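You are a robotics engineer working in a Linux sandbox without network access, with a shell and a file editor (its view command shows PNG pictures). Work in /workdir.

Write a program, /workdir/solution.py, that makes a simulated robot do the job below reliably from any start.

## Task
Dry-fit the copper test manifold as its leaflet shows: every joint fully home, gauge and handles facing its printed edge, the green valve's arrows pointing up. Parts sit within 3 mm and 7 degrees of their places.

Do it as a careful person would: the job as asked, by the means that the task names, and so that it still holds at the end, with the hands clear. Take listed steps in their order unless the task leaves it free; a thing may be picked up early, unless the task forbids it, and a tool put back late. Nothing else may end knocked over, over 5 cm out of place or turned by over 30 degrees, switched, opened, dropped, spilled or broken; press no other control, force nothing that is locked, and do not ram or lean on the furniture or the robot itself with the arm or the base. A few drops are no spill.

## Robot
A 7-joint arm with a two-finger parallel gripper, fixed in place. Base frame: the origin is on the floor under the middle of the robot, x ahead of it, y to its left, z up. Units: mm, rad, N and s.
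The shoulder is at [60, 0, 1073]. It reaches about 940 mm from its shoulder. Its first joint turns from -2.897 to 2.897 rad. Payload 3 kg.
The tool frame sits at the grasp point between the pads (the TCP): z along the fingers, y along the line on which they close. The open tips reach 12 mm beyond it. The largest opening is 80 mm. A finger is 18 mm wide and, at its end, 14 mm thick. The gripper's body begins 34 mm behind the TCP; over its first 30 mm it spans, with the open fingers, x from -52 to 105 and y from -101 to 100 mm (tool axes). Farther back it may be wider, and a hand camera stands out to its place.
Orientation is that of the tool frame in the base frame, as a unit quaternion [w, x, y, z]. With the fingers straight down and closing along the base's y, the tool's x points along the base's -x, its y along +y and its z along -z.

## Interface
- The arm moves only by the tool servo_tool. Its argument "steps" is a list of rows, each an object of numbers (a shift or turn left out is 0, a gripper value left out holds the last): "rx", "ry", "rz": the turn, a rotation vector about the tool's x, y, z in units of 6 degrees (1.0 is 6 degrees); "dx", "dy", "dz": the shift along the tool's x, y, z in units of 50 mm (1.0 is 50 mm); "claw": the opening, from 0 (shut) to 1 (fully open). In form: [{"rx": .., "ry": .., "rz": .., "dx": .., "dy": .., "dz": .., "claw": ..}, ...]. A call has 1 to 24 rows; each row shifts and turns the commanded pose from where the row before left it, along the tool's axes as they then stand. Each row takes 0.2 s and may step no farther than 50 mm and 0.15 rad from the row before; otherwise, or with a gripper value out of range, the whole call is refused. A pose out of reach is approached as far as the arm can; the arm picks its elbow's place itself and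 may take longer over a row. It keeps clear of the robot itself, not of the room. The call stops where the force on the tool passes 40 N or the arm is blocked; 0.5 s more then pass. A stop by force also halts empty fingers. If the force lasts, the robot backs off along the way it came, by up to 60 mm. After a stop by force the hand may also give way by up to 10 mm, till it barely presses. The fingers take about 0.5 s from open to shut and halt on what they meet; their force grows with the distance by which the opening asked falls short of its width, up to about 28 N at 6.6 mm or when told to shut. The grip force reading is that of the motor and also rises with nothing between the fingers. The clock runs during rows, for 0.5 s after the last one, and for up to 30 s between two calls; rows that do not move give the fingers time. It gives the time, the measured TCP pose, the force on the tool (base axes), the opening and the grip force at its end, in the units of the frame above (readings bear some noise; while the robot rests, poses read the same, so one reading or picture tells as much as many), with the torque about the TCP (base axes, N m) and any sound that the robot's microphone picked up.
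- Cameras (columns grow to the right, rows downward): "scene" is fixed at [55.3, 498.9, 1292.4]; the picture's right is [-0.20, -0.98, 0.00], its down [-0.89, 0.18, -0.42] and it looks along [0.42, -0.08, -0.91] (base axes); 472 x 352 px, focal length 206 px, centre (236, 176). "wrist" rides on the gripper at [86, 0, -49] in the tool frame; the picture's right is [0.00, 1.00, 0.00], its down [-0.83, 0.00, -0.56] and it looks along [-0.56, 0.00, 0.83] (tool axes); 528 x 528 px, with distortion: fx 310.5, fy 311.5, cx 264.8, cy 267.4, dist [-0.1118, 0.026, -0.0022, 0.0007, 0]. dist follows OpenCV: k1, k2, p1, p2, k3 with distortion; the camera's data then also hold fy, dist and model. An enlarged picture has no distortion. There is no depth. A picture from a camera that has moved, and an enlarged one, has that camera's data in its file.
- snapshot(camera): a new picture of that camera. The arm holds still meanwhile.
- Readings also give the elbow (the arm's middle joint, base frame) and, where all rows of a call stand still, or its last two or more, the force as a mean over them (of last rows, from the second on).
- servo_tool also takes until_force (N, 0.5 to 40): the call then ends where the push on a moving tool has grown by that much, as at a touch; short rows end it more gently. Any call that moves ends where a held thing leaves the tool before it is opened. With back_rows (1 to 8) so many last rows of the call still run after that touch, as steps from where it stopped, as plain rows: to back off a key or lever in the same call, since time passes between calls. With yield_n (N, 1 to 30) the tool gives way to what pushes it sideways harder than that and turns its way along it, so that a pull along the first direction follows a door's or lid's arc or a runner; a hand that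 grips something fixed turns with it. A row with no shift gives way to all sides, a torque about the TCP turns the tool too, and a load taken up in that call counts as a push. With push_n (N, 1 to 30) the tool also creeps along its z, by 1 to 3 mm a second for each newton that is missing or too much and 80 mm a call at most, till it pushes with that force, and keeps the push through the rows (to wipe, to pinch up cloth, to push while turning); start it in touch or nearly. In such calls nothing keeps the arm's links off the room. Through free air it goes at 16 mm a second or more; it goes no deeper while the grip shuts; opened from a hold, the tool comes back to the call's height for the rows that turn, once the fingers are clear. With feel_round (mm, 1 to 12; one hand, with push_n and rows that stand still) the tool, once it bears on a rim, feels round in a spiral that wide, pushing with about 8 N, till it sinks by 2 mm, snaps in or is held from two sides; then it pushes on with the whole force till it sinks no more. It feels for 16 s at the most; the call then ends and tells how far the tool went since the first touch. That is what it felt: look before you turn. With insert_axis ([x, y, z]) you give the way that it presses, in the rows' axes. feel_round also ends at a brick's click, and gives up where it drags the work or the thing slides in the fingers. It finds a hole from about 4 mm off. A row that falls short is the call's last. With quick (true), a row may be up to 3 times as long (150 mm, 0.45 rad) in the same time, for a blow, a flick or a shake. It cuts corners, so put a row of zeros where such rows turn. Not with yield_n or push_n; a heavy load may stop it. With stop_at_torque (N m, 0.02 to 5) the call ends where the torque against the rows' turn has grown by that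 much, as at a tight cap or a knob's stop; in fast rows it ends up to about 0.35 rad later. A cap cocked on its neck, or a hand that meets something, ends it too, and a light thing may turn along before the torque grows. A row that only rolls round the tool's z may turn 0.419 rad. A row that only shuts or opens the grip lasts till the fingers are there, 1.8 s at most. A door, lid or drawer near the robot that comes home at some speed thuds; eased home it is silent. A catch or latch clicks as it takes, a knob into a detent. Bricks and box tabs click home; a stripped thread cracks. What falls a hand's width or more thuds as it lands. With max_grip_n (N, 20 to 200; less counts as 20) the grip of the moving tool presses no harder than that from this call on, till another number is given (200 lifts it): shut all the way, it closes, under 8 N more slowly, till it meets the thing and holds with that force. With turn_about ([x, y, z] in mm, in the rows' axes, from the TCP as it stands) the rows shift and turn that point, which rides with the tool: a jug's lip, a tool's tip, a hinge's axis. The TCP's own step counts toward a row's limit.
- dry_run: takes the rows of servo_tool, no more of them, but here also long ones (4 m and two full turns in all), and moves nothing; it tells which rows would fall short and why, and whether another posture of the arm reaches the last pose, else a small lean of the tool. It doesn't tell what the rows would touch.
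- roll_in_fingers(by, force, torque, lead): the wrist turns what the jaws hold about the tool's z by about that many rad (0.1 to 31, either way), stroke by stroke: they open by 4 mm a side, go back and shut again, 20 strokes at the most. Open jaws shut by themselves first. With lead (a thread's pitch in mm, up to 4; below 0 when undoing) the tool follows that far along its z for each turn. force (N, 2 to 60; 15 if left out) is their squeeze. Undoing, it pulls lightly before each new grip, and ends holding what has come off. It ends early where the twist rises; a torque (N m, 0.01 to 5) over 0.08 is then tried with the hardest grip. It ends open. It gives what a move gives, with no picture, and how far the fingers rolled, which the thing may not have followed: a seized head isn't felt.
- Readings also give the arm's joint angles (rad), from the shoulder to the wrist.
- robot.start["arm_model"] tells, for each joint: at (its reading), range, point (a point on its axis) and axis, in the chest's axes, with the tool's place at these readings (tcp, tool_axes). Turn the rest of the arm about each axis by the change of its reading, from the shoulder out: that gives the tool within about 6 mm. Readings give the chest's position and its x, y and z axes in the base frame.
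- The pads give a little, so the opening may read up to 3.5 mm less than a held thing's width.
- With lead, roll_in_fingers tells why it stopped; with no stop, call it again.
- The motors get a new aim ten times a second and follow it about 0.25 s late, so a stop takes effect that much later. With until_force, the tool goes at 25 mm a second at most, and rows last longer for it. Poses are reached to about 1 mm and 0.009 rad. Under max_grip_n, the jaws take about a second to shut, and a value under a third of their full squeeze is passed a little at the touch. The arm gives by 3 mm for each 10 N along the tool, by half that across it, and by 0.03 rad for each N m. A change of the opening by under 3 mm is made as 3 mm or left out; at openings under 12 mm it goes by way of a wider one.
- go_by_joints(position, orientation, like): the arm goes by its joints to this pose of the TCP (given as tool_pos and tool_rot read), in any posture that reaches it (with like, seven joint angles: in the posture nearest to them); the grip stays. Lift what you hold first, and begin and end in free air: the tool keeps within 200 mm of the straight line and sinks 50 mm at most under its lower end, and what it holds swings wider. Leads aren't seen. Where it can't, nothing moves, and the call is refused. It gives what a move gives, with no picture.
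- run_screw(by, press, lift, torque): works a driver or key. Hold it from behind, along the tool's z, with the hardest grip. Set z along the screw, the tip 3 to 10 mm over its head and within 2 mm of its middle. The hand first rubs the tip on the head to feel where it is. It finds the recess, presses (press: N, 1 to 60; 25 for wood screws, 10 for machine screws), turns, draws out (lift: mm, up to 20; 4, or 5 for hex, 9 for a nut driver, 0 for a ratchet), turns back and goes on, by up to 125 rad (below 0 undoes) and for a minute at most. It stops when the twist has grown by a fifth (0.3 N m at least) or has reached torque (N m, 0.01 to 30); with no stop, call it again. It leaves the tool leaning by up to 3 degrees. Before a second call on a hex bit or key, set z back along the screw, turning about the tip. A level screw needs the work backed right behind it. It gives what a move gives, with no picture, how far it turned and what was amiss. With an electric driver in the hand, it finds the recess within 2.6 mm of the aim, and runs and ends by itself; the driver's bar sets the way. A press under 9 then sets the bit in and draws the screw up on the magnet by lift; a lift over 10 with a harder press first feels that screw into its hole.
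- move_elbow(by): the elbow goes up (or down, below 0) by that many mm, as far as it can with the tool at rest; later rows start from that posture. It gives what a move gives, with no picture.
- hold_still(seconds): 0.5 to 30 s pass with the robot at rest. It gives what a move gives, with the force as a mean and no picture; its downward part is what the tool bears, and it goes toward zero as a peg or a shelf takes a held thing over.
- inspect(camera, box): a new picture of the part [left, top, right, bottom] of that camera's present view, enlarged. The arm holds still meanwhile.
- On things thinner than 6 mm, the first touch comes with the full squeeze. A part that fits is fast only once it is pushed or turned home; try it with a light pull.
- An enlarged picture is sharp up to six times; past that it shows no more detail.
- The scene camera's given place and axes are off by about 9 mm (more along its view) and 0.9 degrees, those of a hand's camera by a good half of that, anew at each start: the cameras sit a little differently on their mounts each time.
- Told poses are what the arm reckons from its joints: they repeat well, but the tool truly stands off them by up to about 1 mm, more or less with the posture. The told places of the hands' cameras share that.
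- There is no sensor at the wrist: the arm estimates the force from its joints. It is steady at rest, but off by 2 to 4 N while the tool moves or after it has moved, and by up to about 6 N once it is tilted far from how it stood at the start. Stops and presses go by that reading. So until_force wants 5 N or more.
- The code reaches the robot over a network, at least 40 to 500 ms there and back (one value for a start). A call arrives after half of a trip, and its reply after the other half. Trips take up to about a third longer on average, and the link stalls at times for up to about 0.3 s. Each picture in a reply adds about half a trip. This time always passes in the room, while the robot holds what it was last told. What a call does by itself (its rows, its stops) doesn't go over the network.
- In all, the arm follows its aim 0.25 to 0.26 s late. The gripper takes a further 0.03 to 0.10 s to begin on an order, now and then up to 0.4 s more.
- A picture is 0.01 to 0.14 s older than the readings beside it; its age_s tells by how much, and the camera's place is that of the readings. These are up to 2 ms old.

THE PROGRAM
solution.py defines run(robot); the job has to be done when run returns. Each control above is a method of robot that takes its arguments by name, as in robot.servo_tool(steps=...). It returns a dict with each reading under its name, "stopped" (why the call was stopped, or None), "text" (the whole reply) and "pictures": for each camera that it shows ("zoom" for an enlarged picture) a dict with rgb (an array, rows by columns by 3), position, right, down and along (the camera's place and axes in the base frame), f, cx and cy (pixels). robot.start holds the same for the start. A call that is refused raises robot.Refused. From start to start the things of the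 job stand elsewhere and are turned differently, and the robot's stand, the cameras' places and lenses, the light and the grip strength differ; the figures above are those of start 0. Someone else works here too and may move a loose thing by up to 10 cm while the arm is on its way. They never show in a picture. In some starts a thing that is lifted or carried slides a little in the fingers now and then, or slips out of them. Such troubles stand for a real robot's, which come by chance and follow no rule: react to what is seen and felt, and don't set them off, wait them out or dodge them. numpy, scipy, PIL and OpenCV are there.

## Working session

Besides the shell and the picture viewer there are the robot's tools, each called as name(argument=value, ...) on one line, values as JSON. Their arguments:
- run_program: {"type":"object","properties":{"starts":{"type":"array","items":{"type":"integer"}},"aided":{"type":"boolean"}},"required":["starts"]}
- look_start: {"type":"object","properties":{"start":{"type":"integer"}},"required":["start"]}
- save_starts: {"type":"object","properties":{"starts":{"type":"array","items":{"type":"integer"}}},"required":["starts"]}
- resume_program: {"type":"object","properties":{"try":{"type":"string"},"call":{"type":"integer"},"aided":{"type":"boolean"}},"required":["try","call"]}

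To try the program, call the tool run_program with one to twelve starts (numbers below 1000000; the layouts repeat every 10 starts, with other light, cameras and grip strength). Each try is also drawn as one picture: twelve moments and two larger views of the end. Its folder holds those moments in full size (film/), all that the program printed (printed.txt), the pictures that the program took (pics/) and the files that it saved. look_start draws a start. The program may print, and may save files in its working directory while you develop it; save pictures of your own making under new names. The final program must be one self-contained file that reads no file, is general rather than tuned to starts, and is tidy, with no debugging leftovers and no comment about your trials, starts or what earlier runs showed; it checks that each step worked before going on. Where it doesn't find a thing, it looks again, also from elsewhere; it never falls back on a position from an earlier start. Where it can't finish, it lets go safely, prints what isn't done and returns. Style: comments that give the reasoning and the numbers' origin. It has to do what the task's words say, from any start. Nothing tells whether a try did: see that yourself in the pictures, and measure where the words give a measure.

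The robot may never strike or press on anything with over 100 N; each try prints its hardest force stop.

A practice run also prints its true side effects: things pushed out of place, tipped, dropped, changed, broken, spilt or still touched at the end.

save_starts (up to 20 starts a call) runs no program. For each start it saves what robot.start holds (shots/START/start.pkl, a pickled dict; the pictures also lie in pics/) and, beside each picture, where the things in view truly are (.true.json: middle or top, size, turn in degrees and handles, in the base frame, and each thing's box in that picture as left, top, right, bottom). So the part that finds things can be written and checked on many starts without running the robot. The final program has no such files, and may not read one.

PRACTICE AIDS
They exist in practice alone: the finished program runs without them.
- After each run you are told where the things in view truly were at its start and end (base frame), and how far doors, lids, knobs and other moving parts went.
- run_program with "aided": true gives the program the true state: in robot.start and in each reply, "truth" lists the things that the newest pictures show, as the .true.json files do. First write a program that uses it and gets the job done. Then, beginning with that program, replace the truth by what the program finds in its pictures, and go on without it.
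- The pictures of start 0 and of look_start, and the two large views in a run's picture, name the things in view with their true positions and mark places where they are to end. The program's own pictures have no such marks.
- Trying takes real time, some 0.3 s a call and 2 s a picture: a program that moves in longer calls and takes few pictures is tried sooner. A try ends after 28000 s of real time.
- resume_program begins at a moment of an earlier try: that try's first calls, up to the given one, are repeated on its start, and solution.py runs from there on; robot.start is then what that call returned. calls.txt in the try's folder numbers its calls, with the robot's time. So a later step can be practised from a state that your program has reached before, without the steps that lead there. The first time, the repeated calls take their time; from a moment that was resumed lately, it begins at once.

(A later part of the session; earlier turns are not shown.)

```bash
cd /workdir; cmp solution.py dev/bak/final_077.py && echo same; ls runs | tail -15; export OMP_NUM_THREADS=1 OPENBLAS_NUM_THREADS=1; python dev/k8.py $(cd runs; ls -d 076_* 077_*)
```

```text
same
074_start8457
074_start8458
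074_start8459
075_start8454
075_start8457
076_start8560
076_start8561
076_start8562
076_start8563
076_start8564
077_start8565
077_start8566
077_start8567
077_start8568
077_start8569
```

View /workdir/view/a.png

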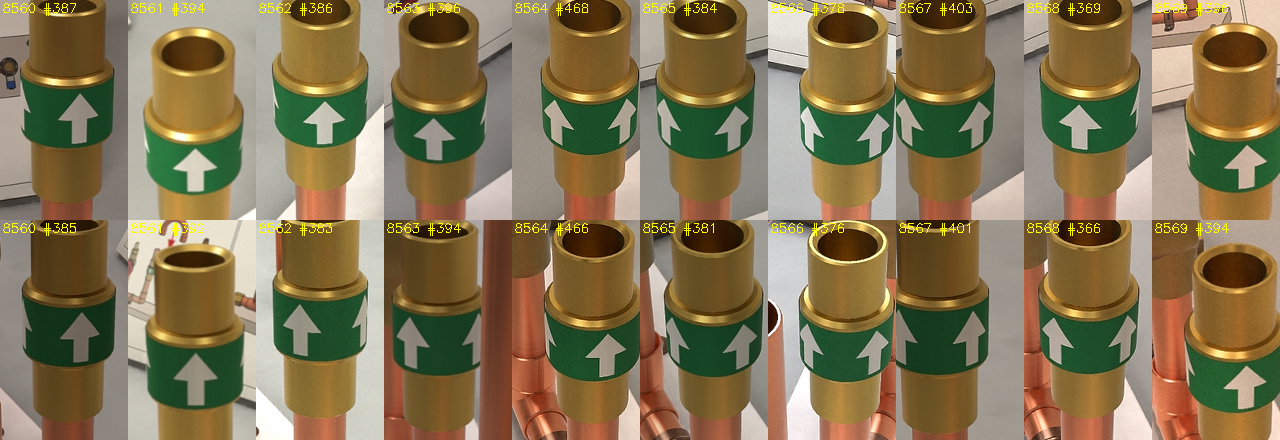

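run_program(starts=[8670,8671,8672,8673,8674])

```text
start 8670: the program ran to its end; ended at 1267 s after 673 calls; force stops 0; side effects: none; picture: runs/078_start8670/film.png
truly, at the start (base frame, mm): short copper riser middle [125.0, 733.0, 755.0], turned -75.0 degrees; blue ball cock middle [598.0, -49.0, 760.0], turned -141.0 degrees; short copper riser middle [140.0, 356.0, 755.0], turned 77.0 degrees; manifold gauge middle [782.0, 121.0, 770.0], turned 87.0 degrees; medium copper riser middle [293.0, 619.0, 785.0], turned -45.0 degrees; wheel valve middle [433.0, 175.0, 757.0], turned -76.0 degrees; hose tail middle [210.0, 758.0, 755.0], turned -104.0 degrees; medium copper riser middle [254.0, 658.0, 785.0], turned -45.0 degrees; check valve middle [541.0, 443.0, 759.0], turned -122.0 degrees; short copper riser middle [217.0, 445.0, 755.0], turned -137.0 degrees; return bend middle [233.0, 332.0, 763.0], turned 113.0 degrees; long copper riser middle [215.0, 697.0, 821.0], turned -45.0 degrees; short copper riser middle [136.0, 425.0, 755.0], turned -162.0 degrees; blue ball cock middle [313.0, 229.0, 760.0], turned -171.0 degrees; short copper riser middle [157.0, 601.0, 773.0], turned 0.0 degrees; air silencer middle [535.0, 234.0, 741.0], turned 6.0 degrees
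truly, at the end (base frame, mm): short copper riser middle [345.0, 516.0, 871.0], turned 38.0 degrees; blue ball cock middle [340.0, 510.0, 834.0], turned -44.0 degrees; short copper riser middle [452.0, 410.0, 894.0], turned 164.0 degrees; manifold gauge middle [345.0, 515.0, 918.0], turned -46.0 degrees; wheel valve middle [381.0, 446.0, 856.0], turned -46.0 degrees; hose tail middle [397.0, 462.0, 892.0], turned 62.0 degrees; medium copper riser middle [452.0, 410.0, 809.0], turned -100.0 degrees; check valve middle [452.0, 410.0, 858.0], turned -151.0 degrees; short copper riser middle [346.0, 516.0, 797.0], turned -151.0 degrees; return bend middle [479.0, 384.0, 934.0], turned -45.0 degrees; long copper riser middle [505.0, 357.0, 845.0], turned -31.0 degrees; short copper riser middle [557.0, 304.0, 871.0], turned 92.0 degrees; blue ball cock middle [552.0, 298.0, 834.0], turned -45.0 degrees; short copper riser middle [558.0, 304.0, 797.0], turned 14.0 degrees; air silencer middle [557.0, 304.0, 903.0], turned 15.0 degrees; pipe board middle [187.0, 591.0, 747.0], turned -45.0 degrees
Set back: the ball cock slipped out of the fingers.
Set back: the return bend slipped out of the fingers.
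Set back: the return bend slipped out of the fingers.
The manifold is dry-fitted and checked.

start 8671: the program ran to its end; ended at 1165 s after 669 calls; force stops 0; side effects: none; picture: runs/078_start8671/film.png
truly, at the start (base frame, mm): short copper riser middle [66.0, 592.0, 738.0], turned -135.0 degrees; blue ball cock middle [266.0, 544.0, 779.0], turned 162.0 degrees; short copper riser middle [225.0, 615.0, 774.0], turned -116.0 degrees; manifold gauge middle [473.0, 483.0, 770.0], turned 178.0 degrees; medium copper riser middle [152.0, 760.0, 785.0], turned -45.0 degrees; wheel valve middle [344.0, 342.0, 757.0], turned 163.0 degrees; hose tail middle [78.0, 545.0, 755.0], turned -53.0 degrees; medium copper riser middle [113.0, 799.0, 785.0], turned -45.0 degrees; check valve middle [648.0, 296.0, 777.0], turned 132.0 degrees; short copper riser middle [237.0, 734.0, 755.0], turned 47.0 degrees; return bend middle [-56.0, 817.0, 763.0], turned 82.0 degrees; long copper riser middle [74.0, 838.0, 821.0], turned -45.0 degrees; short copper riser middle [257.0, 704.0, 755.0], turned 28.0 degrees; blue ball cock middle [539.0, 137.0, 742.0], turned 39.0 degrees; short copper riser middle [36.0, 684.0, 773.0], turned 4.0 degrees; air silencer middle [535.0, 497.0, 755.0], turned 31.0 degrees
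truly, at the end (base frame, mm): short copper riser middle [311.0, 552.0, 894.0], turned 91.0 degrees; blue ball cock middle [198.0, 651.0, 834.0], turned -45.0 degrees; short copper riser middle [204.0, 657.0, 871.0], turned 52.0 degrees; manifold gauge middle [204.0, 657.0, 918.0], turned -45.0 degrees; medium copper riser middle [257.0, 604.0, 810.0], turned 39.0 degrees; wheel valve middle [240.0, 587.0, 856.0], turned -44.0 degrees; hose tail middle [255.0, 603.0, 892.0], turned -60.0 degrees; medium copper riser middle [311.0, 552.0, 809.0], turned -8.0 degrees; check valve middle [311.0, 552.0, 858.0], turned 103.0 degrees; short copper riser middle [205.0, 658.0, 797.0], turned 7.0 degrees; return bend middle [337.0, 525.0, 934.0], turned 135.0 degrees; long copper riser middle [364.0, 499.0, 845.0], turned 0.0 degrees; short copper riser middle [417.0, 446.0, 797.0], turned 164.0 degrees; blue ball cock middle [410.0, 439.0, 834.0], turned -47.0 degrees; short copper riser middle [416.0, 445.0, 871.0], turned -136.0 degrees; air silencer middle [415.0, 445.0, 903.0], turned 83.0 degrees
Set back: the ball cock is not where it was seen.
Set back: the fingers did not close on the short riser as planned.
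The manifold is dry-fitted and checked.

start 8672: the program ran to its end; ended at 1545 s after 710 calls; force stops 0; side effects: none; picture: runs/078_start8672/film.png
truly, at the start (base frame, mm): short copper riser middle [392.0, 9.0, 755.0], turned -14.0 degrees; blue ball cock middle [632.0, -172.0, 760.0], turned 94.0 degrees; short copper riser middle [686.0, 300.0, 755.0], turned -128.0 degrees; manifold gauge middle [420.0, -317.0, 788.0], turned -22.0 degrees; medium copper riser middle [606.0, 325.0, 785.0], turned -90.0 degrees; wheel valve middle [383.0, -408.0, 757.0], turned -88.0 degrees; hose tail middle [588.0, 20.0, 774.0], turned -98.0 degrees; medium copper riser middle [606.0, 380.0, 785.0], turned -90.0 degrees; check valve middle [381.0, -203.0, 759.0], turned -118.0 degrees; short copper riser middle [573.0, 473.0, 755.0], turned -72.0 degrees; return bend middle [455.0, 132.0, 763.0], turned -106.0 degrees; long copper riser middle [607.0, 435.0, 821.0], turned -90.0 degrees; short copper riser middle [640.0, 263.0, 755.0], turned -31.0 degrees; blue ball cock middle [692.0, -332.0, 760.0], turned 57.0 degrees; short copper riser middle [520.0, 403.0, 773.0], turned 77.0 degrees; air silencer middle [539.0, -257.0, 773.0], turned 93.0 degrees
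truly, at the end (base frame, mm): short copper riser middle [560.0, -130.0, 797.0], turned 15.0 degrees; blue ball cock middle [551.0, 170.0, 834.0], turned -89.0 degrees; short copper riser middle [559.0, 170.0, 871.0], turned 87.0 degrees; manifold gauge middle [559.0, 170.0, 918.0], turned -89.0 degrees; wheel valve middle [535.0, 95.0, 856.0], turned -90.0 degrees; hose tail middle [557.0, 95.0, 892.0], turned 99.0 degrees; medium copper riser middle [560.0, 20.0, 809.0], turned -23.0 degrees; check valve middle [560.0, 20.0, 858.0], turned -137.0 degrees; short copper riser middle [560.0, 20.0, 894.0], turned -40.0 degrees; return bend middle [560.0, -18.0, 934.0], turned 90.0 degrees; long copper riser middle [560.0, -55.0, 845.0], turned 88.0 degrees; short copper riser middle [560.0, 170.0, 797.0], turned 29.0 degrees; blue ball cock middle [551.0, -130.0, 834.0], turned -91.0 degrees; short copper riser middle [559.0, -130.0, 871.0], turned 38.0 degrees; air silencer middle [559.0, -130.0, 903.0], turned -152.0 degrees; manifold leaflet middle [847.0, 51.0, 863.0], turned -91.0 degrees
Set back: the return bend slipped out of the fingers.
The manifold is dry-fitted and checked.

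start 8673: the program ran to its end; ended at 1258 s after 692 calls; force stops 0; side effects: none; picture: runs/078_start8673/film.png
truly, at the start (base frame, mm): blue ball cock middle [464.0, 106.0, 760.0], turned 128.0 degrees; short copper riser middle [516.0, 585.0, 755.0], turned -134.0 degrees; manifold gauge middle [677.0, -32.0, 770.0], turned 105.0 degrees; medium copper riser middle [646.0, 422.0, 785.0], turned -79.0 degrees; wheel valve middle [637.0, -114.0, 765.0], turned -62.0 degrees; hose tail middle [428.0, 573.0, 740.0], turned 17.0 degrees; medium copper riser middle [636.0, 476.0, 785.0], turned -79.0 degrees; check valve middle [608.0, -256.0, 759.0], turned -3.0 degrees; short copper riser middle [381.0, 298.0, 755.0], turned 74.0 degrees; return bend middle [559.0, 140.0, 774.0], turned 70.0 degrees; long copper riser middle [626.0, 531.0, 821.0], turned -79.0 degrees; short copper riser middle [680.0, 284.0, 755.0], turned -157.0 degrees; blue ball cock middle [732.0, -247.0, 760.0], turned 17.0 degrees; short copper riser middle [680.0, 582.0, 755.0], turned -34.0 degrees; air silencer middle [650.0, 117.0, 774.0], turned 85.0 degrees; fittings board middle [509.0, -138.0, 747.0], turned -87.0 degrees
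truly, at the end (base frame, mm): short copper riser middle [609.0, 20.0, 871.0], turned 77.0 degrees; blue ball cock middle [601.0, 320.0, 834.0], turned -91.0 degrees; short copper riser middle [610.0, 20.0, 797.0], turned 107.0 degrees; manifold gauge middle [609.0, 320.0, 918.0], turned -90.0 degrees; medium copper riser middle [609.0, 245.0, 810.0], turned 129.0 degrees; wheel valve middle [585.0, 245.0, 856.0], turned -91.0 degrees; hose tail middle [607.0, 245.0, 892.0], turned 101.0 degrees; medium copper riser middle [610.0, 170.0, 809.0], turned -126.0 degrees; check valve middle [610.0, 170.0, 858.0], turned -150.0 degrees; short copper riser middle [610.0, 320.0, 871.0], turned 52.0 degrees; return bend middle [610.0, 133.0, 934.0], turned 90.0 degrees; long copper riser middle [610.0, 95.0, 845.0], turned -164.0 degrees; short copper riser middle [610.0, 320.0, 797.0], turned -141.0 degrees; blue ball cock middle [600.0, 20.0, 834.0], turned -90.0 degrees; short copper riser middle [610.0, 170.0, 894.0], turned -70.0 degrees; air silencer middle [609.0, 20.0, 903.0], turned -135.0 degrees
Set back: the short riser seems to have been moved.
The manifold is dry-fitted and checked.

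start 8674: the program ran to its end; ended at 1152 s after 628 calls; force stops 0; side effects: none; picture: runs/078_start8674/film.png
truly, at the start (base frame, mm): blue ball cock middle [558.0, 29.0, 760.0], turned -57.0 degrees; short copper riser middle [1.0, 724.0, 755.0], turned -132.0 degrees; manifold gauge middle [510.0, 99.0, 788.0], turned 86.0 degrees; wheel valve middle [670.0, 144.0, 748.0], turned -107.0 degrees; hose tail middle [279.0, 698.0, 755.0], turned 115.0 degrees; medium copper riser middle [201.0, 752.0, 785.0], turned -38.0 degrees; check valve middle [339.0, 335.0, 759.0], turned 99.0 degrees; return bend middle [194.0, 494.0, 763.0], turned 107.0 degrees; long copper riser middle [157.0, 785.0, 821.0], turned -38.0 degrees; blue ball cock middle [391.0, 189.0, 760.0], turned 37.0 degrees; short copper riser middle [-35.0, 595.0, 755.0], turned -100.0 degrees; air silencer middle [583.0, 456.0, 755.0], turned 118.0 degrees; fittings board middle [568.0, 222.0, 747.0], turned -41.0 degrees
truly, at the end (base frame, mm): short copper riser middle [276.0, 587.0, 797.0], turned -175.0 degrees; blue ball cock middle [481.0, 368.0, 834.0], turned -45.0 degrees; short copper riser middle [275.0, 587.0, 871.0], turned 124.0 degrees; manifold gauge middle [275.0, 587.0, 918.0], turned -45.0 degrees; medium copper riser middle [328.0, 533.0, 810.0], turned -174.0 degrees; wheel valve middle [311.0, 516.0, 856.0], turned -47.0 degrees; hose tail middle [327.0, 531.0, 892.0], turned 105.0 degrees; medium copper riser middle [382.0, 481.0, 809.0], turned -77.0 degrees; check valve middle [382.0, 481.0, 858.0], turned -125.0 degrees; short copper riser middle [382.0, 481.0, 894.0], turned 178.0 degrees; return bend middle [408.0, 454.0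, 934.0], turned 135.0 degrees; long copper riser middle [435.0, 428.0, 845.0], turned -52.0 degrees; short copper riser middle [488.0, 375.0, 797.0], turned -120.0 degrees; blue ball cock middle [269.0, 580.0, 834.0], turned -45.0 degrees; short copper riser middle [487.0, 374.0, 871.0], turned 78.0 degrees; air silencer middle [487.0, 374.0, 903.0], turned 118.0 degrees
The manifold is dry-fitted and checked.
```

```bash
cd /workdir; cmp solution.py dev/bak/final_077.py && echo same; export OMP_NUM_THREADS=1 OPENBLAS_NUM_THREADS=1; python dev/k8.py $(cd runs; ls -d 078_*); python dev/lint.py; for r in runs/077_* runs/078_*; do echo $r; cat $r/printed.txt; done
```

```text
same
long lines []
unused def run
[]
runs/077_start8565
The manifold is dry-fitted and checked.
runs/077_start8566
Set back: the fingers did not close on the ball cock as planned.
The manifold is dry-fitted and checked.
runs/077_start8567
Set back: the short riser seems to have been moved.
Set back: the silencer is not where it was seen.
The manifold is dry-fitted and checked.
runs/077_start8568
The manifold is dry-fitted and checked.
runs/077_start8569
The manifold is dry-fitted and checked.
runs/078_start8670
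Set back: the ball cock slipped out of the fingers.
Set back: the return bend slipped out of the fingers.
Set back: the return bend slipped out of the fingers.
The manifold is dry-fitted and checked.
runs/078_start8671
Set back: the ball cock is not where it was seen.
Set back: the fingers did not close on the short riser as planned.
The manifold is dry-fitted and checked.
runs/078_start8672
Set back: the return bend slipped out of the fingers.
The manifold is dry-fitted and checked.
runs/078_start8673
Set back: the short riser seems to have been moved.
The manifold is dry-fitted and checked.
runs/078_start8674
The manifold is dry-fitted and checked.
```

View /workdir/view/a.png

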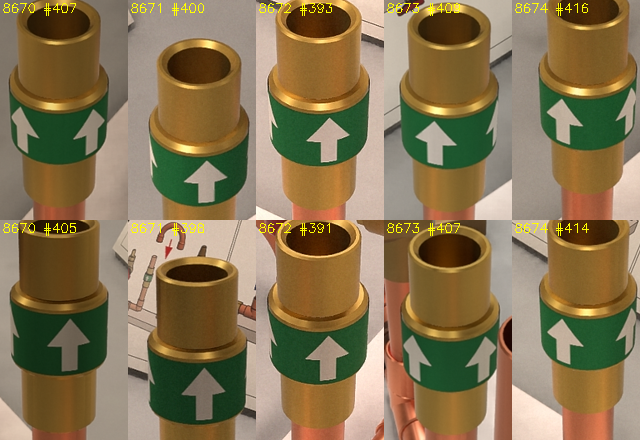

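View /workdir/runs/078_start8670/film.png

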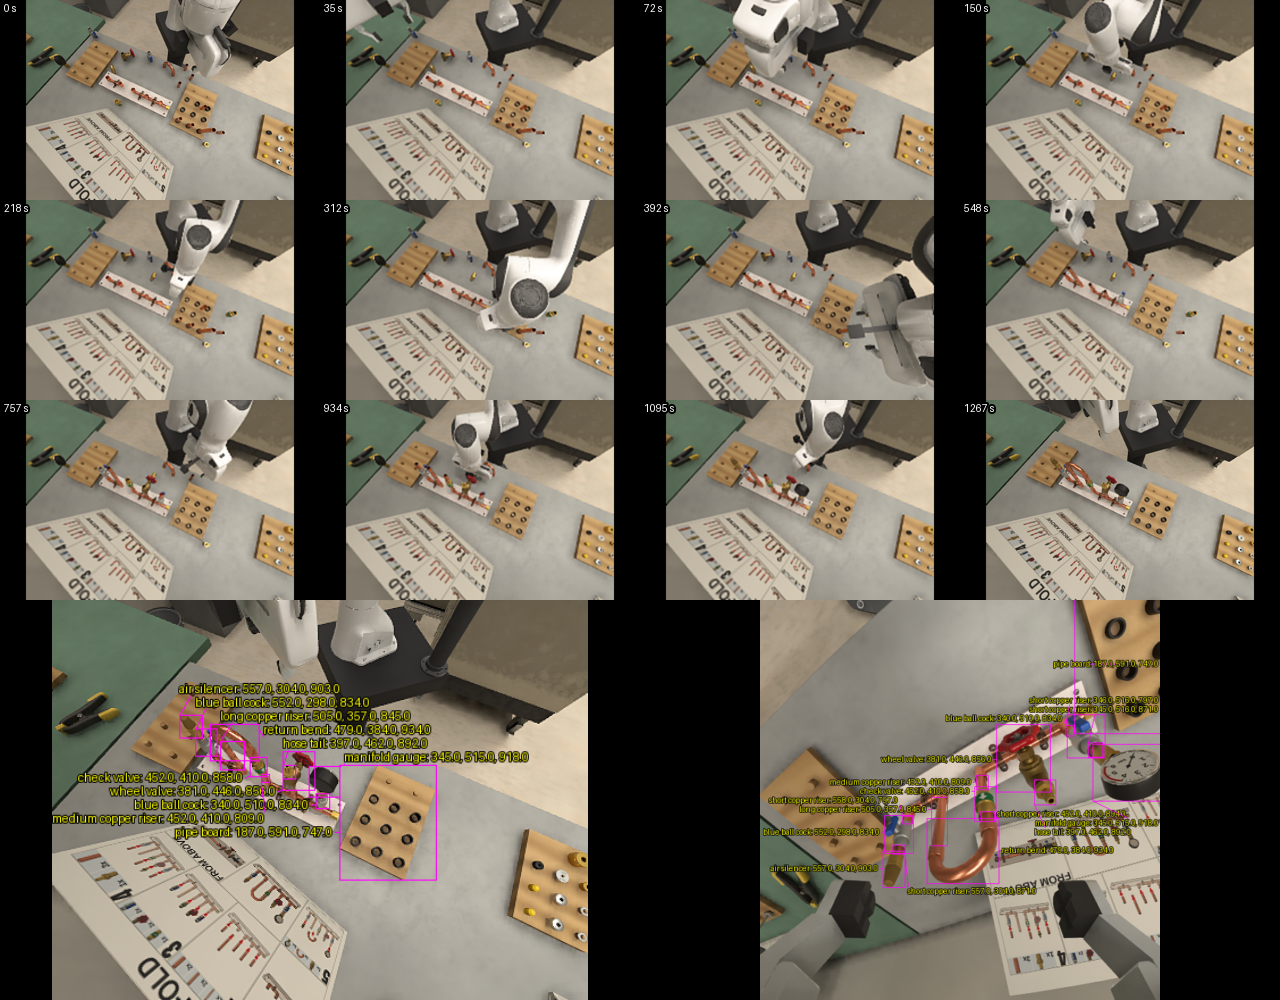

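```bash
cd /workdir; ls runs/078_start8671 | head -20; ls runs/078_start8671/film | head -40; wc -l dev/exp_lean.py; tail -70 dev/exp_lean.py | cut -c1-160; grep -n -i "lean" solution.py | cut -c1-170 | head -40; ls dev/*.md dev/*.txt 2>/dev/null
```

```text
calls.txt
film
film.png
pics
printed.txt
solution.py
00_0s.png
01_42s.png
02_75s.png
03_147s.png
04_207s.png
05_295s.png
06_369s.png
07_512s.png
08_705s.png
09_920s.png
10_1022s.png
11_1165s.png
2902 dev/exp_lean.py
            return r
        return g
_init = Job.__init__
def _new(self, robot): _init(self, _Spy(robot)); _JOB.append(self); _pk.dump({k: v for k, v in robot.start.items() if k != 'pictures'}, open('start.pkl', 'wb'))
Job.__init__ = _new
def report(job):
    sc = job.scene; np.save('places.npy', sc.places)
    log('furniture', [(t.kind.name, sc.local(t.pose[:3, 3])[:2].round(), round(t.merit, 2)) for t in sc.furniture], len(sc.places))
    for t in sc.loose: log('  ', t.kind.name, sc.local(t.centre).round(), round(np.degrees(angle_between(t.pose[:3, 2], Z))), t.merit)
def finish(job):
    print('fitted', len(job.scene.fitted) if job.scene else None, 'calls', _N[0], 'real', round(_tm.time() - _T0), 'cpu', round(_tm.process_time()))

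import base64 as _b
_st,_start,_lens,_pl=_pk.loads(_b.b64decode("gASV1yAAAAAAAAAofZQojAVlcnJvcpSMFm51bXB5Ll9jb3JlLm11bHRpYXJyYXmUjAxfcmVjb25zdHJ1Y3SUk5SMBW51bXB5lIwHbmRhcnJheZSTlEs
_K={k.name:k for k in PARTS+(MANIFOLD,PIPE_BOARD,FITTINGS_BOARD,LEAFLET)}
_run=run
class _R:
    def __init__(s,robot): s._r=robot; s.Refused=robot.Refused; _lens['rgb']=np.zeros((528,528,3),np.uint8); s.start=dict(_start,pictures=dict(wrist=_lens)); s.
    def __getattr__(s,n): return getattr(s._r,n)
def _bearings(job):
    arm=job.arm; arm.now=arm.robot._r.now; arm.camera.error=_st['error']; arm.camera.cast=_st['cast']; arm.camera.in_tool=_st['in_tool']
    sc=job.scene=Scene(Thing(MANIFOLD,_st['manifold'])); sc.places=_pl.astype(float); np.save('places.npy',sc.places)
    sc.furniture=[Thing(_K[k],T) for k,T in _st['furniture']]; sc.loose=[Thing(_K[k],T,m) for k,T,m in _st['loose']]
    sc.fitted={SLOTS[i]:Thing(SLOTS[i].kind,T) for i,T in _st['fitted']}; sc.sound=set(sc.fitted) if True else {s for s in sc.fitted if s.kind is not COCK}
    if _st['held']: arm.held=Thing(_K[_st['held'][0]],_st['held'][1])
    job.planner.bench, arm.ceiling = sc.bench, sc.bench + 340
Job.get_bearings=_bearings
def run(robot): _run(_R(robot))

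def _exp(job):
    job.get_bearings(); arm, sc = job.arm, job.scene; ey = sc.manifold.pose[:3, 1]; R = sc.manifold.pose[:3, :3]
    spots = {}
    def look(slot):
        part = sc.fitted[slot]
        if slot not in spots:
            poses, looks, costs = job.planner.viewpoints(arm.camera, part.centre, (230, 320), (25, 40), job.things())
            side = np.abs(looks @ ey)
            order = np.argsort(costs + 4 * side); spots[slot] = [poses[order[0]]]
            far = angle_between(looks, looks[order[0]])
            spots[slot].append(poses[np.argmin(costs + 3 * np.abs(far - 1.1))])
        views = []
        for T in spots[slot]:
            arm.go(T, job.things()); views.append(arm.picture(job.slot_pose(slot)[:3, 3] + 25 * Z, 60))
        seen = polish(Thing(part.kind, part.pose), views, job.things(part), SEATED, (2, 1.2, 0.6)); sc.fitted[slot] = seen
        return views, job.lean_of(slot, seen) @ R, tr(Thing(seen.kind, job.slot_pose(slot)))
    def trial(slot, views, aim, mode):
        part = sc.fitted[slot]; move = job.planner.plan(part, job.things(part))
        if move is None: print('no grip', slot.name); return None
        job.grasp(move, views)
        def press(f): arm.feel(line(arm.tool, shifted(arm.tool, -Z * 7), 1), f)
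        def aside(a): arm.shift(np.clip(a * ey - job.lean_of(slot, arm.load), -7, 7))
        if mode == 'ps': press(7); aside(aim)
        if mode == 's': aside(aim)
        if mode == 'sp': aside(aim); press(15)
        if mode == 'ls': arm.shift(2 * Z); aside(aim); press(7)
        f = np.array(arm.now['force']) @ R; at = job.lean_of(slot, arm.load) @ R
        sc.fitted[slot] = Thing(part.kind, part.pose); job.withdraw()
        views, lean, t = look(slot)
        print(slot.name[4:12], mode, aim, 'w', move.width, 'held at', at[:2].round(1), 'f', f.round(0), '->', lean[:2].round(2), t[:18], flush=True)
        return views
    for kind in (GAUGE, SILENCER, TAIL):
        slot = [s for s in SLOTS if s.kind is kind][0]
        views, lean, t = look(slot); print(slot.name, lean[:2].round(2), t[:18])
        plan = [(-4, 'ps'), (0.7, 'ps'), (0.7, 'ps'), (-4, 'ps'), (3, 'ps'), (-4, 'ps'), (0.7, 'sp'), (-4, 'ps'), (3, 'sp'), (-4, 'ps'), (3, 's'), (5, 's'), (1,
        for aim, mode in plan if kind is GAUGE else [(-4, 'ps'), (0.7, 'ps'), (3, 'ps'), (3, 'sp'), (3, 's'), (1, 'ls')]:
            try: views = trial(slot, views, aim, mode)
            except Mishap as e: print(e); return
            if views is None: break
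        arm.robot.hold_still(seconds=30); arm.robot.hold_still(seconds=30); print('later', look(slot)[1][:2].round(2))
def run(robot): _exp(Job(_R(robot)))
473:# An A3 sheet that leans back by 30 degrees.
767:def downward(look, lean=0.0):
768:    """Fingers down with the camera looking toward the heading `look`; `lean` swings the
770:    return rot(Z * look) @ rot(-Y * lean) @ np.diag([-1.0, 1.0, -1.0])
861:        """A tool pose as azimuth, radius and height about the shoulder, its lean (two numbers,
867:        lean = unit(np.cross(-Z, R[..., 2])) * angle_between(-Z, R[..., 2])[..., None]
868:        upright = rot(-lean) @ R
872:                         lean[..., 0], lean[..., 1], roll], -1)
1577:# The poses in which a move may find or leave a part, a fee for each, and how much the hand's lean
1638:    def lean_costs(self, grips, places, weight):
1639:        """For each grip and place of the part, a cost for the hand's lean, and for the lever by
1648:        lean = np.arccos(np.clip(-up[..., 2], -1, 1))
1651:        costs = weight * ((lean / 0.8) ** 2 + (moment / 14) ** 2 + 3 * weight * blind) + ramp(room, 0.5, 0) ** 2
1652:        return np.where((lean < 1.65) & (lowest > self.bench) & (room > 0.08), costs, np.inf)
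1661:        costs = [self.lean_costs(grips, end.poses, end.weight) + end.fees for end in ends]
1722:        leans, headings = dice.normal(0, 0.35, (1500, 3)) * (X + Y), np.outer(dice.uniform(-np.pi, np.pi, 1500), Z)
1724:        for lean, R in zip(leans, rot(leans) @ rot(headings) @ downward(0)):
1731:            costs.append(lean @ lean + abs(aside) / 8 + 4 / (np.ptp(front[:, 1]) + 4))
1763:        """Clear legs from a pose up to a height, or None. A hand that leans in under something
1820:        upright if it can; a hand that still leans hangs lower, so it goes higher."""
2212:        # The hand has to lean to raise a lying part, and needs room for that.
2252:        # A leaning hand's camera is too low to see well how far off a joint is. That makes it worth
2464:        of some 15 N, the way that the stack leans, binds the lower joints harder by their longer levers.
2479:        for lean in (2.5, 3.5, 3.5):
2480:            start = shifted(home, -lean * scene.manifold.pose[:3, 1])
2524:        """The goal moved onto the joint as the view shows it; a stack may lean a little."""
2579:    def lean_of(self, slot, part):
2589:            way = behind * self.scene.manifold.pose[:3, 1] - self.lean_of(slot, self.arm.load)
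2656:            # The fault is a share of what the task allows; half of that is worth a correction. So is a lean
2658:            leans = part.kind in OVER_COCKS and np.linalg.norm(self.lean_of(slot, part)) > 2
2659:            worth_it = abs(turn) < 0.35 and (fault >= 0.5 or (leans and self.reseated[slot] < 3))
dev/g4_0.txt
dev/g4_1.txt
```

```bash
cd /workdir; sed -n 2455,2500p solution.py; echo ...; sed -n 2575,2700p solution.py; ls runs/078_start8671/pics | tail -5; ls runs/078_start8671/pics | grep -c true
```

```text
        return view

    def carry(self, goal, height):
        """Carries the load to so high over a pose of the part."""
        grip = inverse(self.arm.held.pose)
        self.arm.go(shifted(goal, Z * height) @ grip, self.things(), then=goal @ grip)

    def draw_off(self, slot):
        """Lifts the load off its joint. It may jam there and take the part below along. A side force
        of some 15 N, the way that the stack leans, binds the lower joints harder by their longer levers.
        Pictures have to show that they have stayed: just before they would come off, and from well above."""
        arm, scene, home, seat = self.arm, self.scene, self.arm.tool, self.arm.load.pose
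        below = [scene.fitted[other] for other in slot.below]

        def came_along(part, view):
            known, rise = self.things(part) + [arm.load], (arm.tool - home)[:3, 3] * Z
            stayed, risen = (polish(Thing(part.kind, T), [view], known, SEATED, (2.5, 1.5, 0.7)).merit
                             for T in (part.pose, shifted(part.pose, rise)))
            return risen > max(stayed + 0.08, 0.4)

        def alone():
            view = arm.picture_of(np.vstack([arm.load.skin(10), *(part.skin(10) for part in below)]), 12)
            return not any(came_along(part, view) for part in below)

        for lean in (2.5, 3.5, 3.5):
            start = shifted(home, -lean * scene.manifold.pose[:3, 1])
            arm.glide(np.concatenate([line(arm.tool, start), line(start, shifted(start, Z * (JOINT - 4)), 1.5)]))
            if alone():
                arm.shift(Z * LIFT)
                if alone():
                    return
                arm.settle(shifted(home, Z * (JOINT + 4)))
                self.push_home(seat)
            arm.feel(line(arm.tool, shifted(home, -4 * Z), 2), 15)
        scene.fitted[slot] = arm.load
        self.jams[slot.columns[0]] += 1
        self.withdraw()
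        raise Mishap(f'{slot.name} does not come off alone')

    def put_down(self, goal):
        """Sets the load down on the bench, by touch."""
        arm = self.arm
        self.carry(goal, LIFT)
        self.check_load()
        tool = goal @ inverse(arm.held.pose)
        if angle_between(tool[:3, 2], arm.tool[:3, 2]) > 0.12 and arm.held.merit > CLEARLY:
...
            arm.servo([{}, {}], push_n=12, feel_round=5, insert_axis=(-Z @ arm.tool[:3, :3]).tolist())
            press(JOINT - 4)
        return proud()

    def lean_of(self, slot, part):
        """How far a fitted part's axis, at half its height, lies beside its place."""
        middle = Z * part.kind.height / 2
        return (apply(part.pose, middle) - apply(self.slot_pose(slot), middle)) * (X + Y)

    def set_upright(self, slot):
        """Each joint has a degree of play, and a stack may stay as it's left. So the load is let go
        over its socket, or rather behind it, since the handles pull toward the printed edge."""
        behind = OVER_COCKS[slot.kind][self.reseated[slot] % 3] if slot.kind in OVER_COCKS else 0.7
        if slot.below:
            way = behind * self.scene.manifold.pose[:3, 1] - self.lean_of(slot, self.arm.load)
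            self.arm.shift(unit(way) * min(np.linalg.norm(way), behind + 3.5))

    def insert(self, slot, nominal):
        """Carries the load over its joint, lines it up and pushes it home."""
        arm = self.arm
        self.carry(nominal, LIFT)
        for highest in (5, 5, JOINT / 2):
            goal = self.line_up(slot, nominal)
            arm.shift(-Z * (HOVER - 4))
            # Well in, it's safe to let go; whether it's fully home is then seen from the side. It may sit
            # higher in the hand than the picture told, but if it meets nothing, it has missed the joint.
            if -7 < self.push_home(goal) < highest:
                self.set_upright(slot)
                self.scene.fitted[slot] = Thing(slot.kind, goal)
                return self.withdraw()
            arm.shift(Z * max(goal[2, 3] + JOINT + HOVER - arm.load.pose[2, 3], 1))
        self.scene.sound -= set(slot.below)
        raise Mishap(f'{slot.name} would not go home')

    # ---- checking

    def measure(self, slot, least=0.4):
        """Looks at a fitted part from the side, where its height shows; at least this share of its
        edges and colours must be there. Gives how far it stands above its place, how far it's
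        turned, and the views."""
        scene, part = self.scene, self.scene.fitted[slot]
        views = self.tour(part.centre, 2, (230, 320), (25, 40), part.kind.shape.reach + 25, part)
        seen = on_joint(part, views, self.things(part))
        _, right = scene.shows(seen, views, instead_of=part)
        fault = inverse(self.slot_pose(slot)) @ seen.pose
        turn = 0.0 if part.kind.spins or part.kind is BEND else heading(fault[:3, 0])
        if min(seen.merit, right) < least:
            scene.forget(part)
            self.search_near(part.centre)
            raise Mishap(f'{slot.name} is not in its joint')
        scene.fitted[slot] = seen
        if part.kind is CHECK and arrow_vote(seen, views, self.things(seen)) < 0:
            scene.forget(seen)
            scene.loose.append(seen)
            raise Mishap("the check valve's arrows point down")
        return fault[2, 3], turn, views

    def reseat(self, slot, move, high, turn, views):
        """Takes hold of a fitted part where it is, turns it back, pushes it down and sets it upright."""
        arm, part = self.arm, move.part
        self.grasp(move, views)
        try:
            axis = pose(p=part.centre * Z + part.pose[:3, 3] * (X + Y))
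            turns = pose(rot(np.outer(np.linspace(0, -turn, int(abs(turn) / 0.03) + 2), Z)))
            path = axis @ turns @ inverse(axis) @ arm.tool
            slack = self.planner.slack(path, hand_points(arm.loose_opening), self.things())
            free = np.logical_and.accumulate(slack > -1)
            if free.sum() > 1:
                arm.feel(path[free], 12)
            arm.feel(line(arm.tool, shifted(arm.tool, -Z * (high + 7)), 1), 20 if high > 1 else 7)
            self.set_upright(slot)
        finally:
            self.scene.fitted[slot] = arm.load
            self.withdraw()

    def make_sure(self, slot):
        """Checks a fitted part, and puts it right where it is if the hand can. A long twist would
        drag the parts below along, so such a part is fitted anew."""
        for tries_left in (2, 1, 0):
            high, turn, views = self.measure(slot)
            part, fault = self.scene.fitted[slot], max(high / 3, abs(turn) / np.radians(7))
            # The fault is a share of what the task allows; half of that is worth a correction. So is a lean
            # at the top of a stack, but for the handwheel's, whose weight takes up all play at once.
            leans = part.kind in OVER_COCKS and np.linalg.norm(self.lean_of(slot, part)) > 2
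            worth_it = abs(turn) < 0.35 and (fault >= 0.5 or (leans and self.reseated[slot] < 3))
            if not (worth_it and tries_left and (move := self.planner.plan(part, self.things(part)))):
                break
            self.reseated[slot] += 1
            self.reseat(slot, move, high, turn, views)
        # The measure may be off by a degree or so. That margin is given up only after several corrections.
        if fault > (0.65 if self.reseated[slot] < 4 else 0.9):
            self.reseated[slot] += 1
            self.take_down(slot)
            raise Mishap(f'{slot.name} is out of place and has to be fitted anew')
        self.scene.sound.add(slot)

    def take_down(self, slot):
        """One step toward emptying a slot: what stands on its part or hems it in comes off first."""
        while above := [other for other in self.scene.fitted if slot in other.below]:
            slot = above[0]
        part = self.scene.fitted[slot]
        self.set_aside(self.blocker(part, lambda things: self.planner.take(part, things, 6)) or part)

    # ---- the steps

    def handle(self, move, views, slot=None):
        """Picks a part up and puts it into a slot, or else on the bench."""
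        self.pick_up(move, views)
        if slot:
            self.insert(slot, move.goal)
        else:
            self.put_down(move.goal)

    def look_over(self, part):
        """A close look at a loose or fitted part that is to be taken away. Gives it afresh, and the views."""
        scene = self.scene
        slot = scene.slot_of(part)
        if not slot:
            return self.examine(part)
        *_, views = self.measure(slot)
        scene.sound -= set(slot.below)
        return scene.fitted[slot], views

    def set_aside(self, part):
        """Takes a part out of the way, also one that is already fitted."""
        part, views = self.look_over(part)
717_zoom.png
719_zoom.json
719_zoom.png
721_zoom.json
721_zoom.png
0
```

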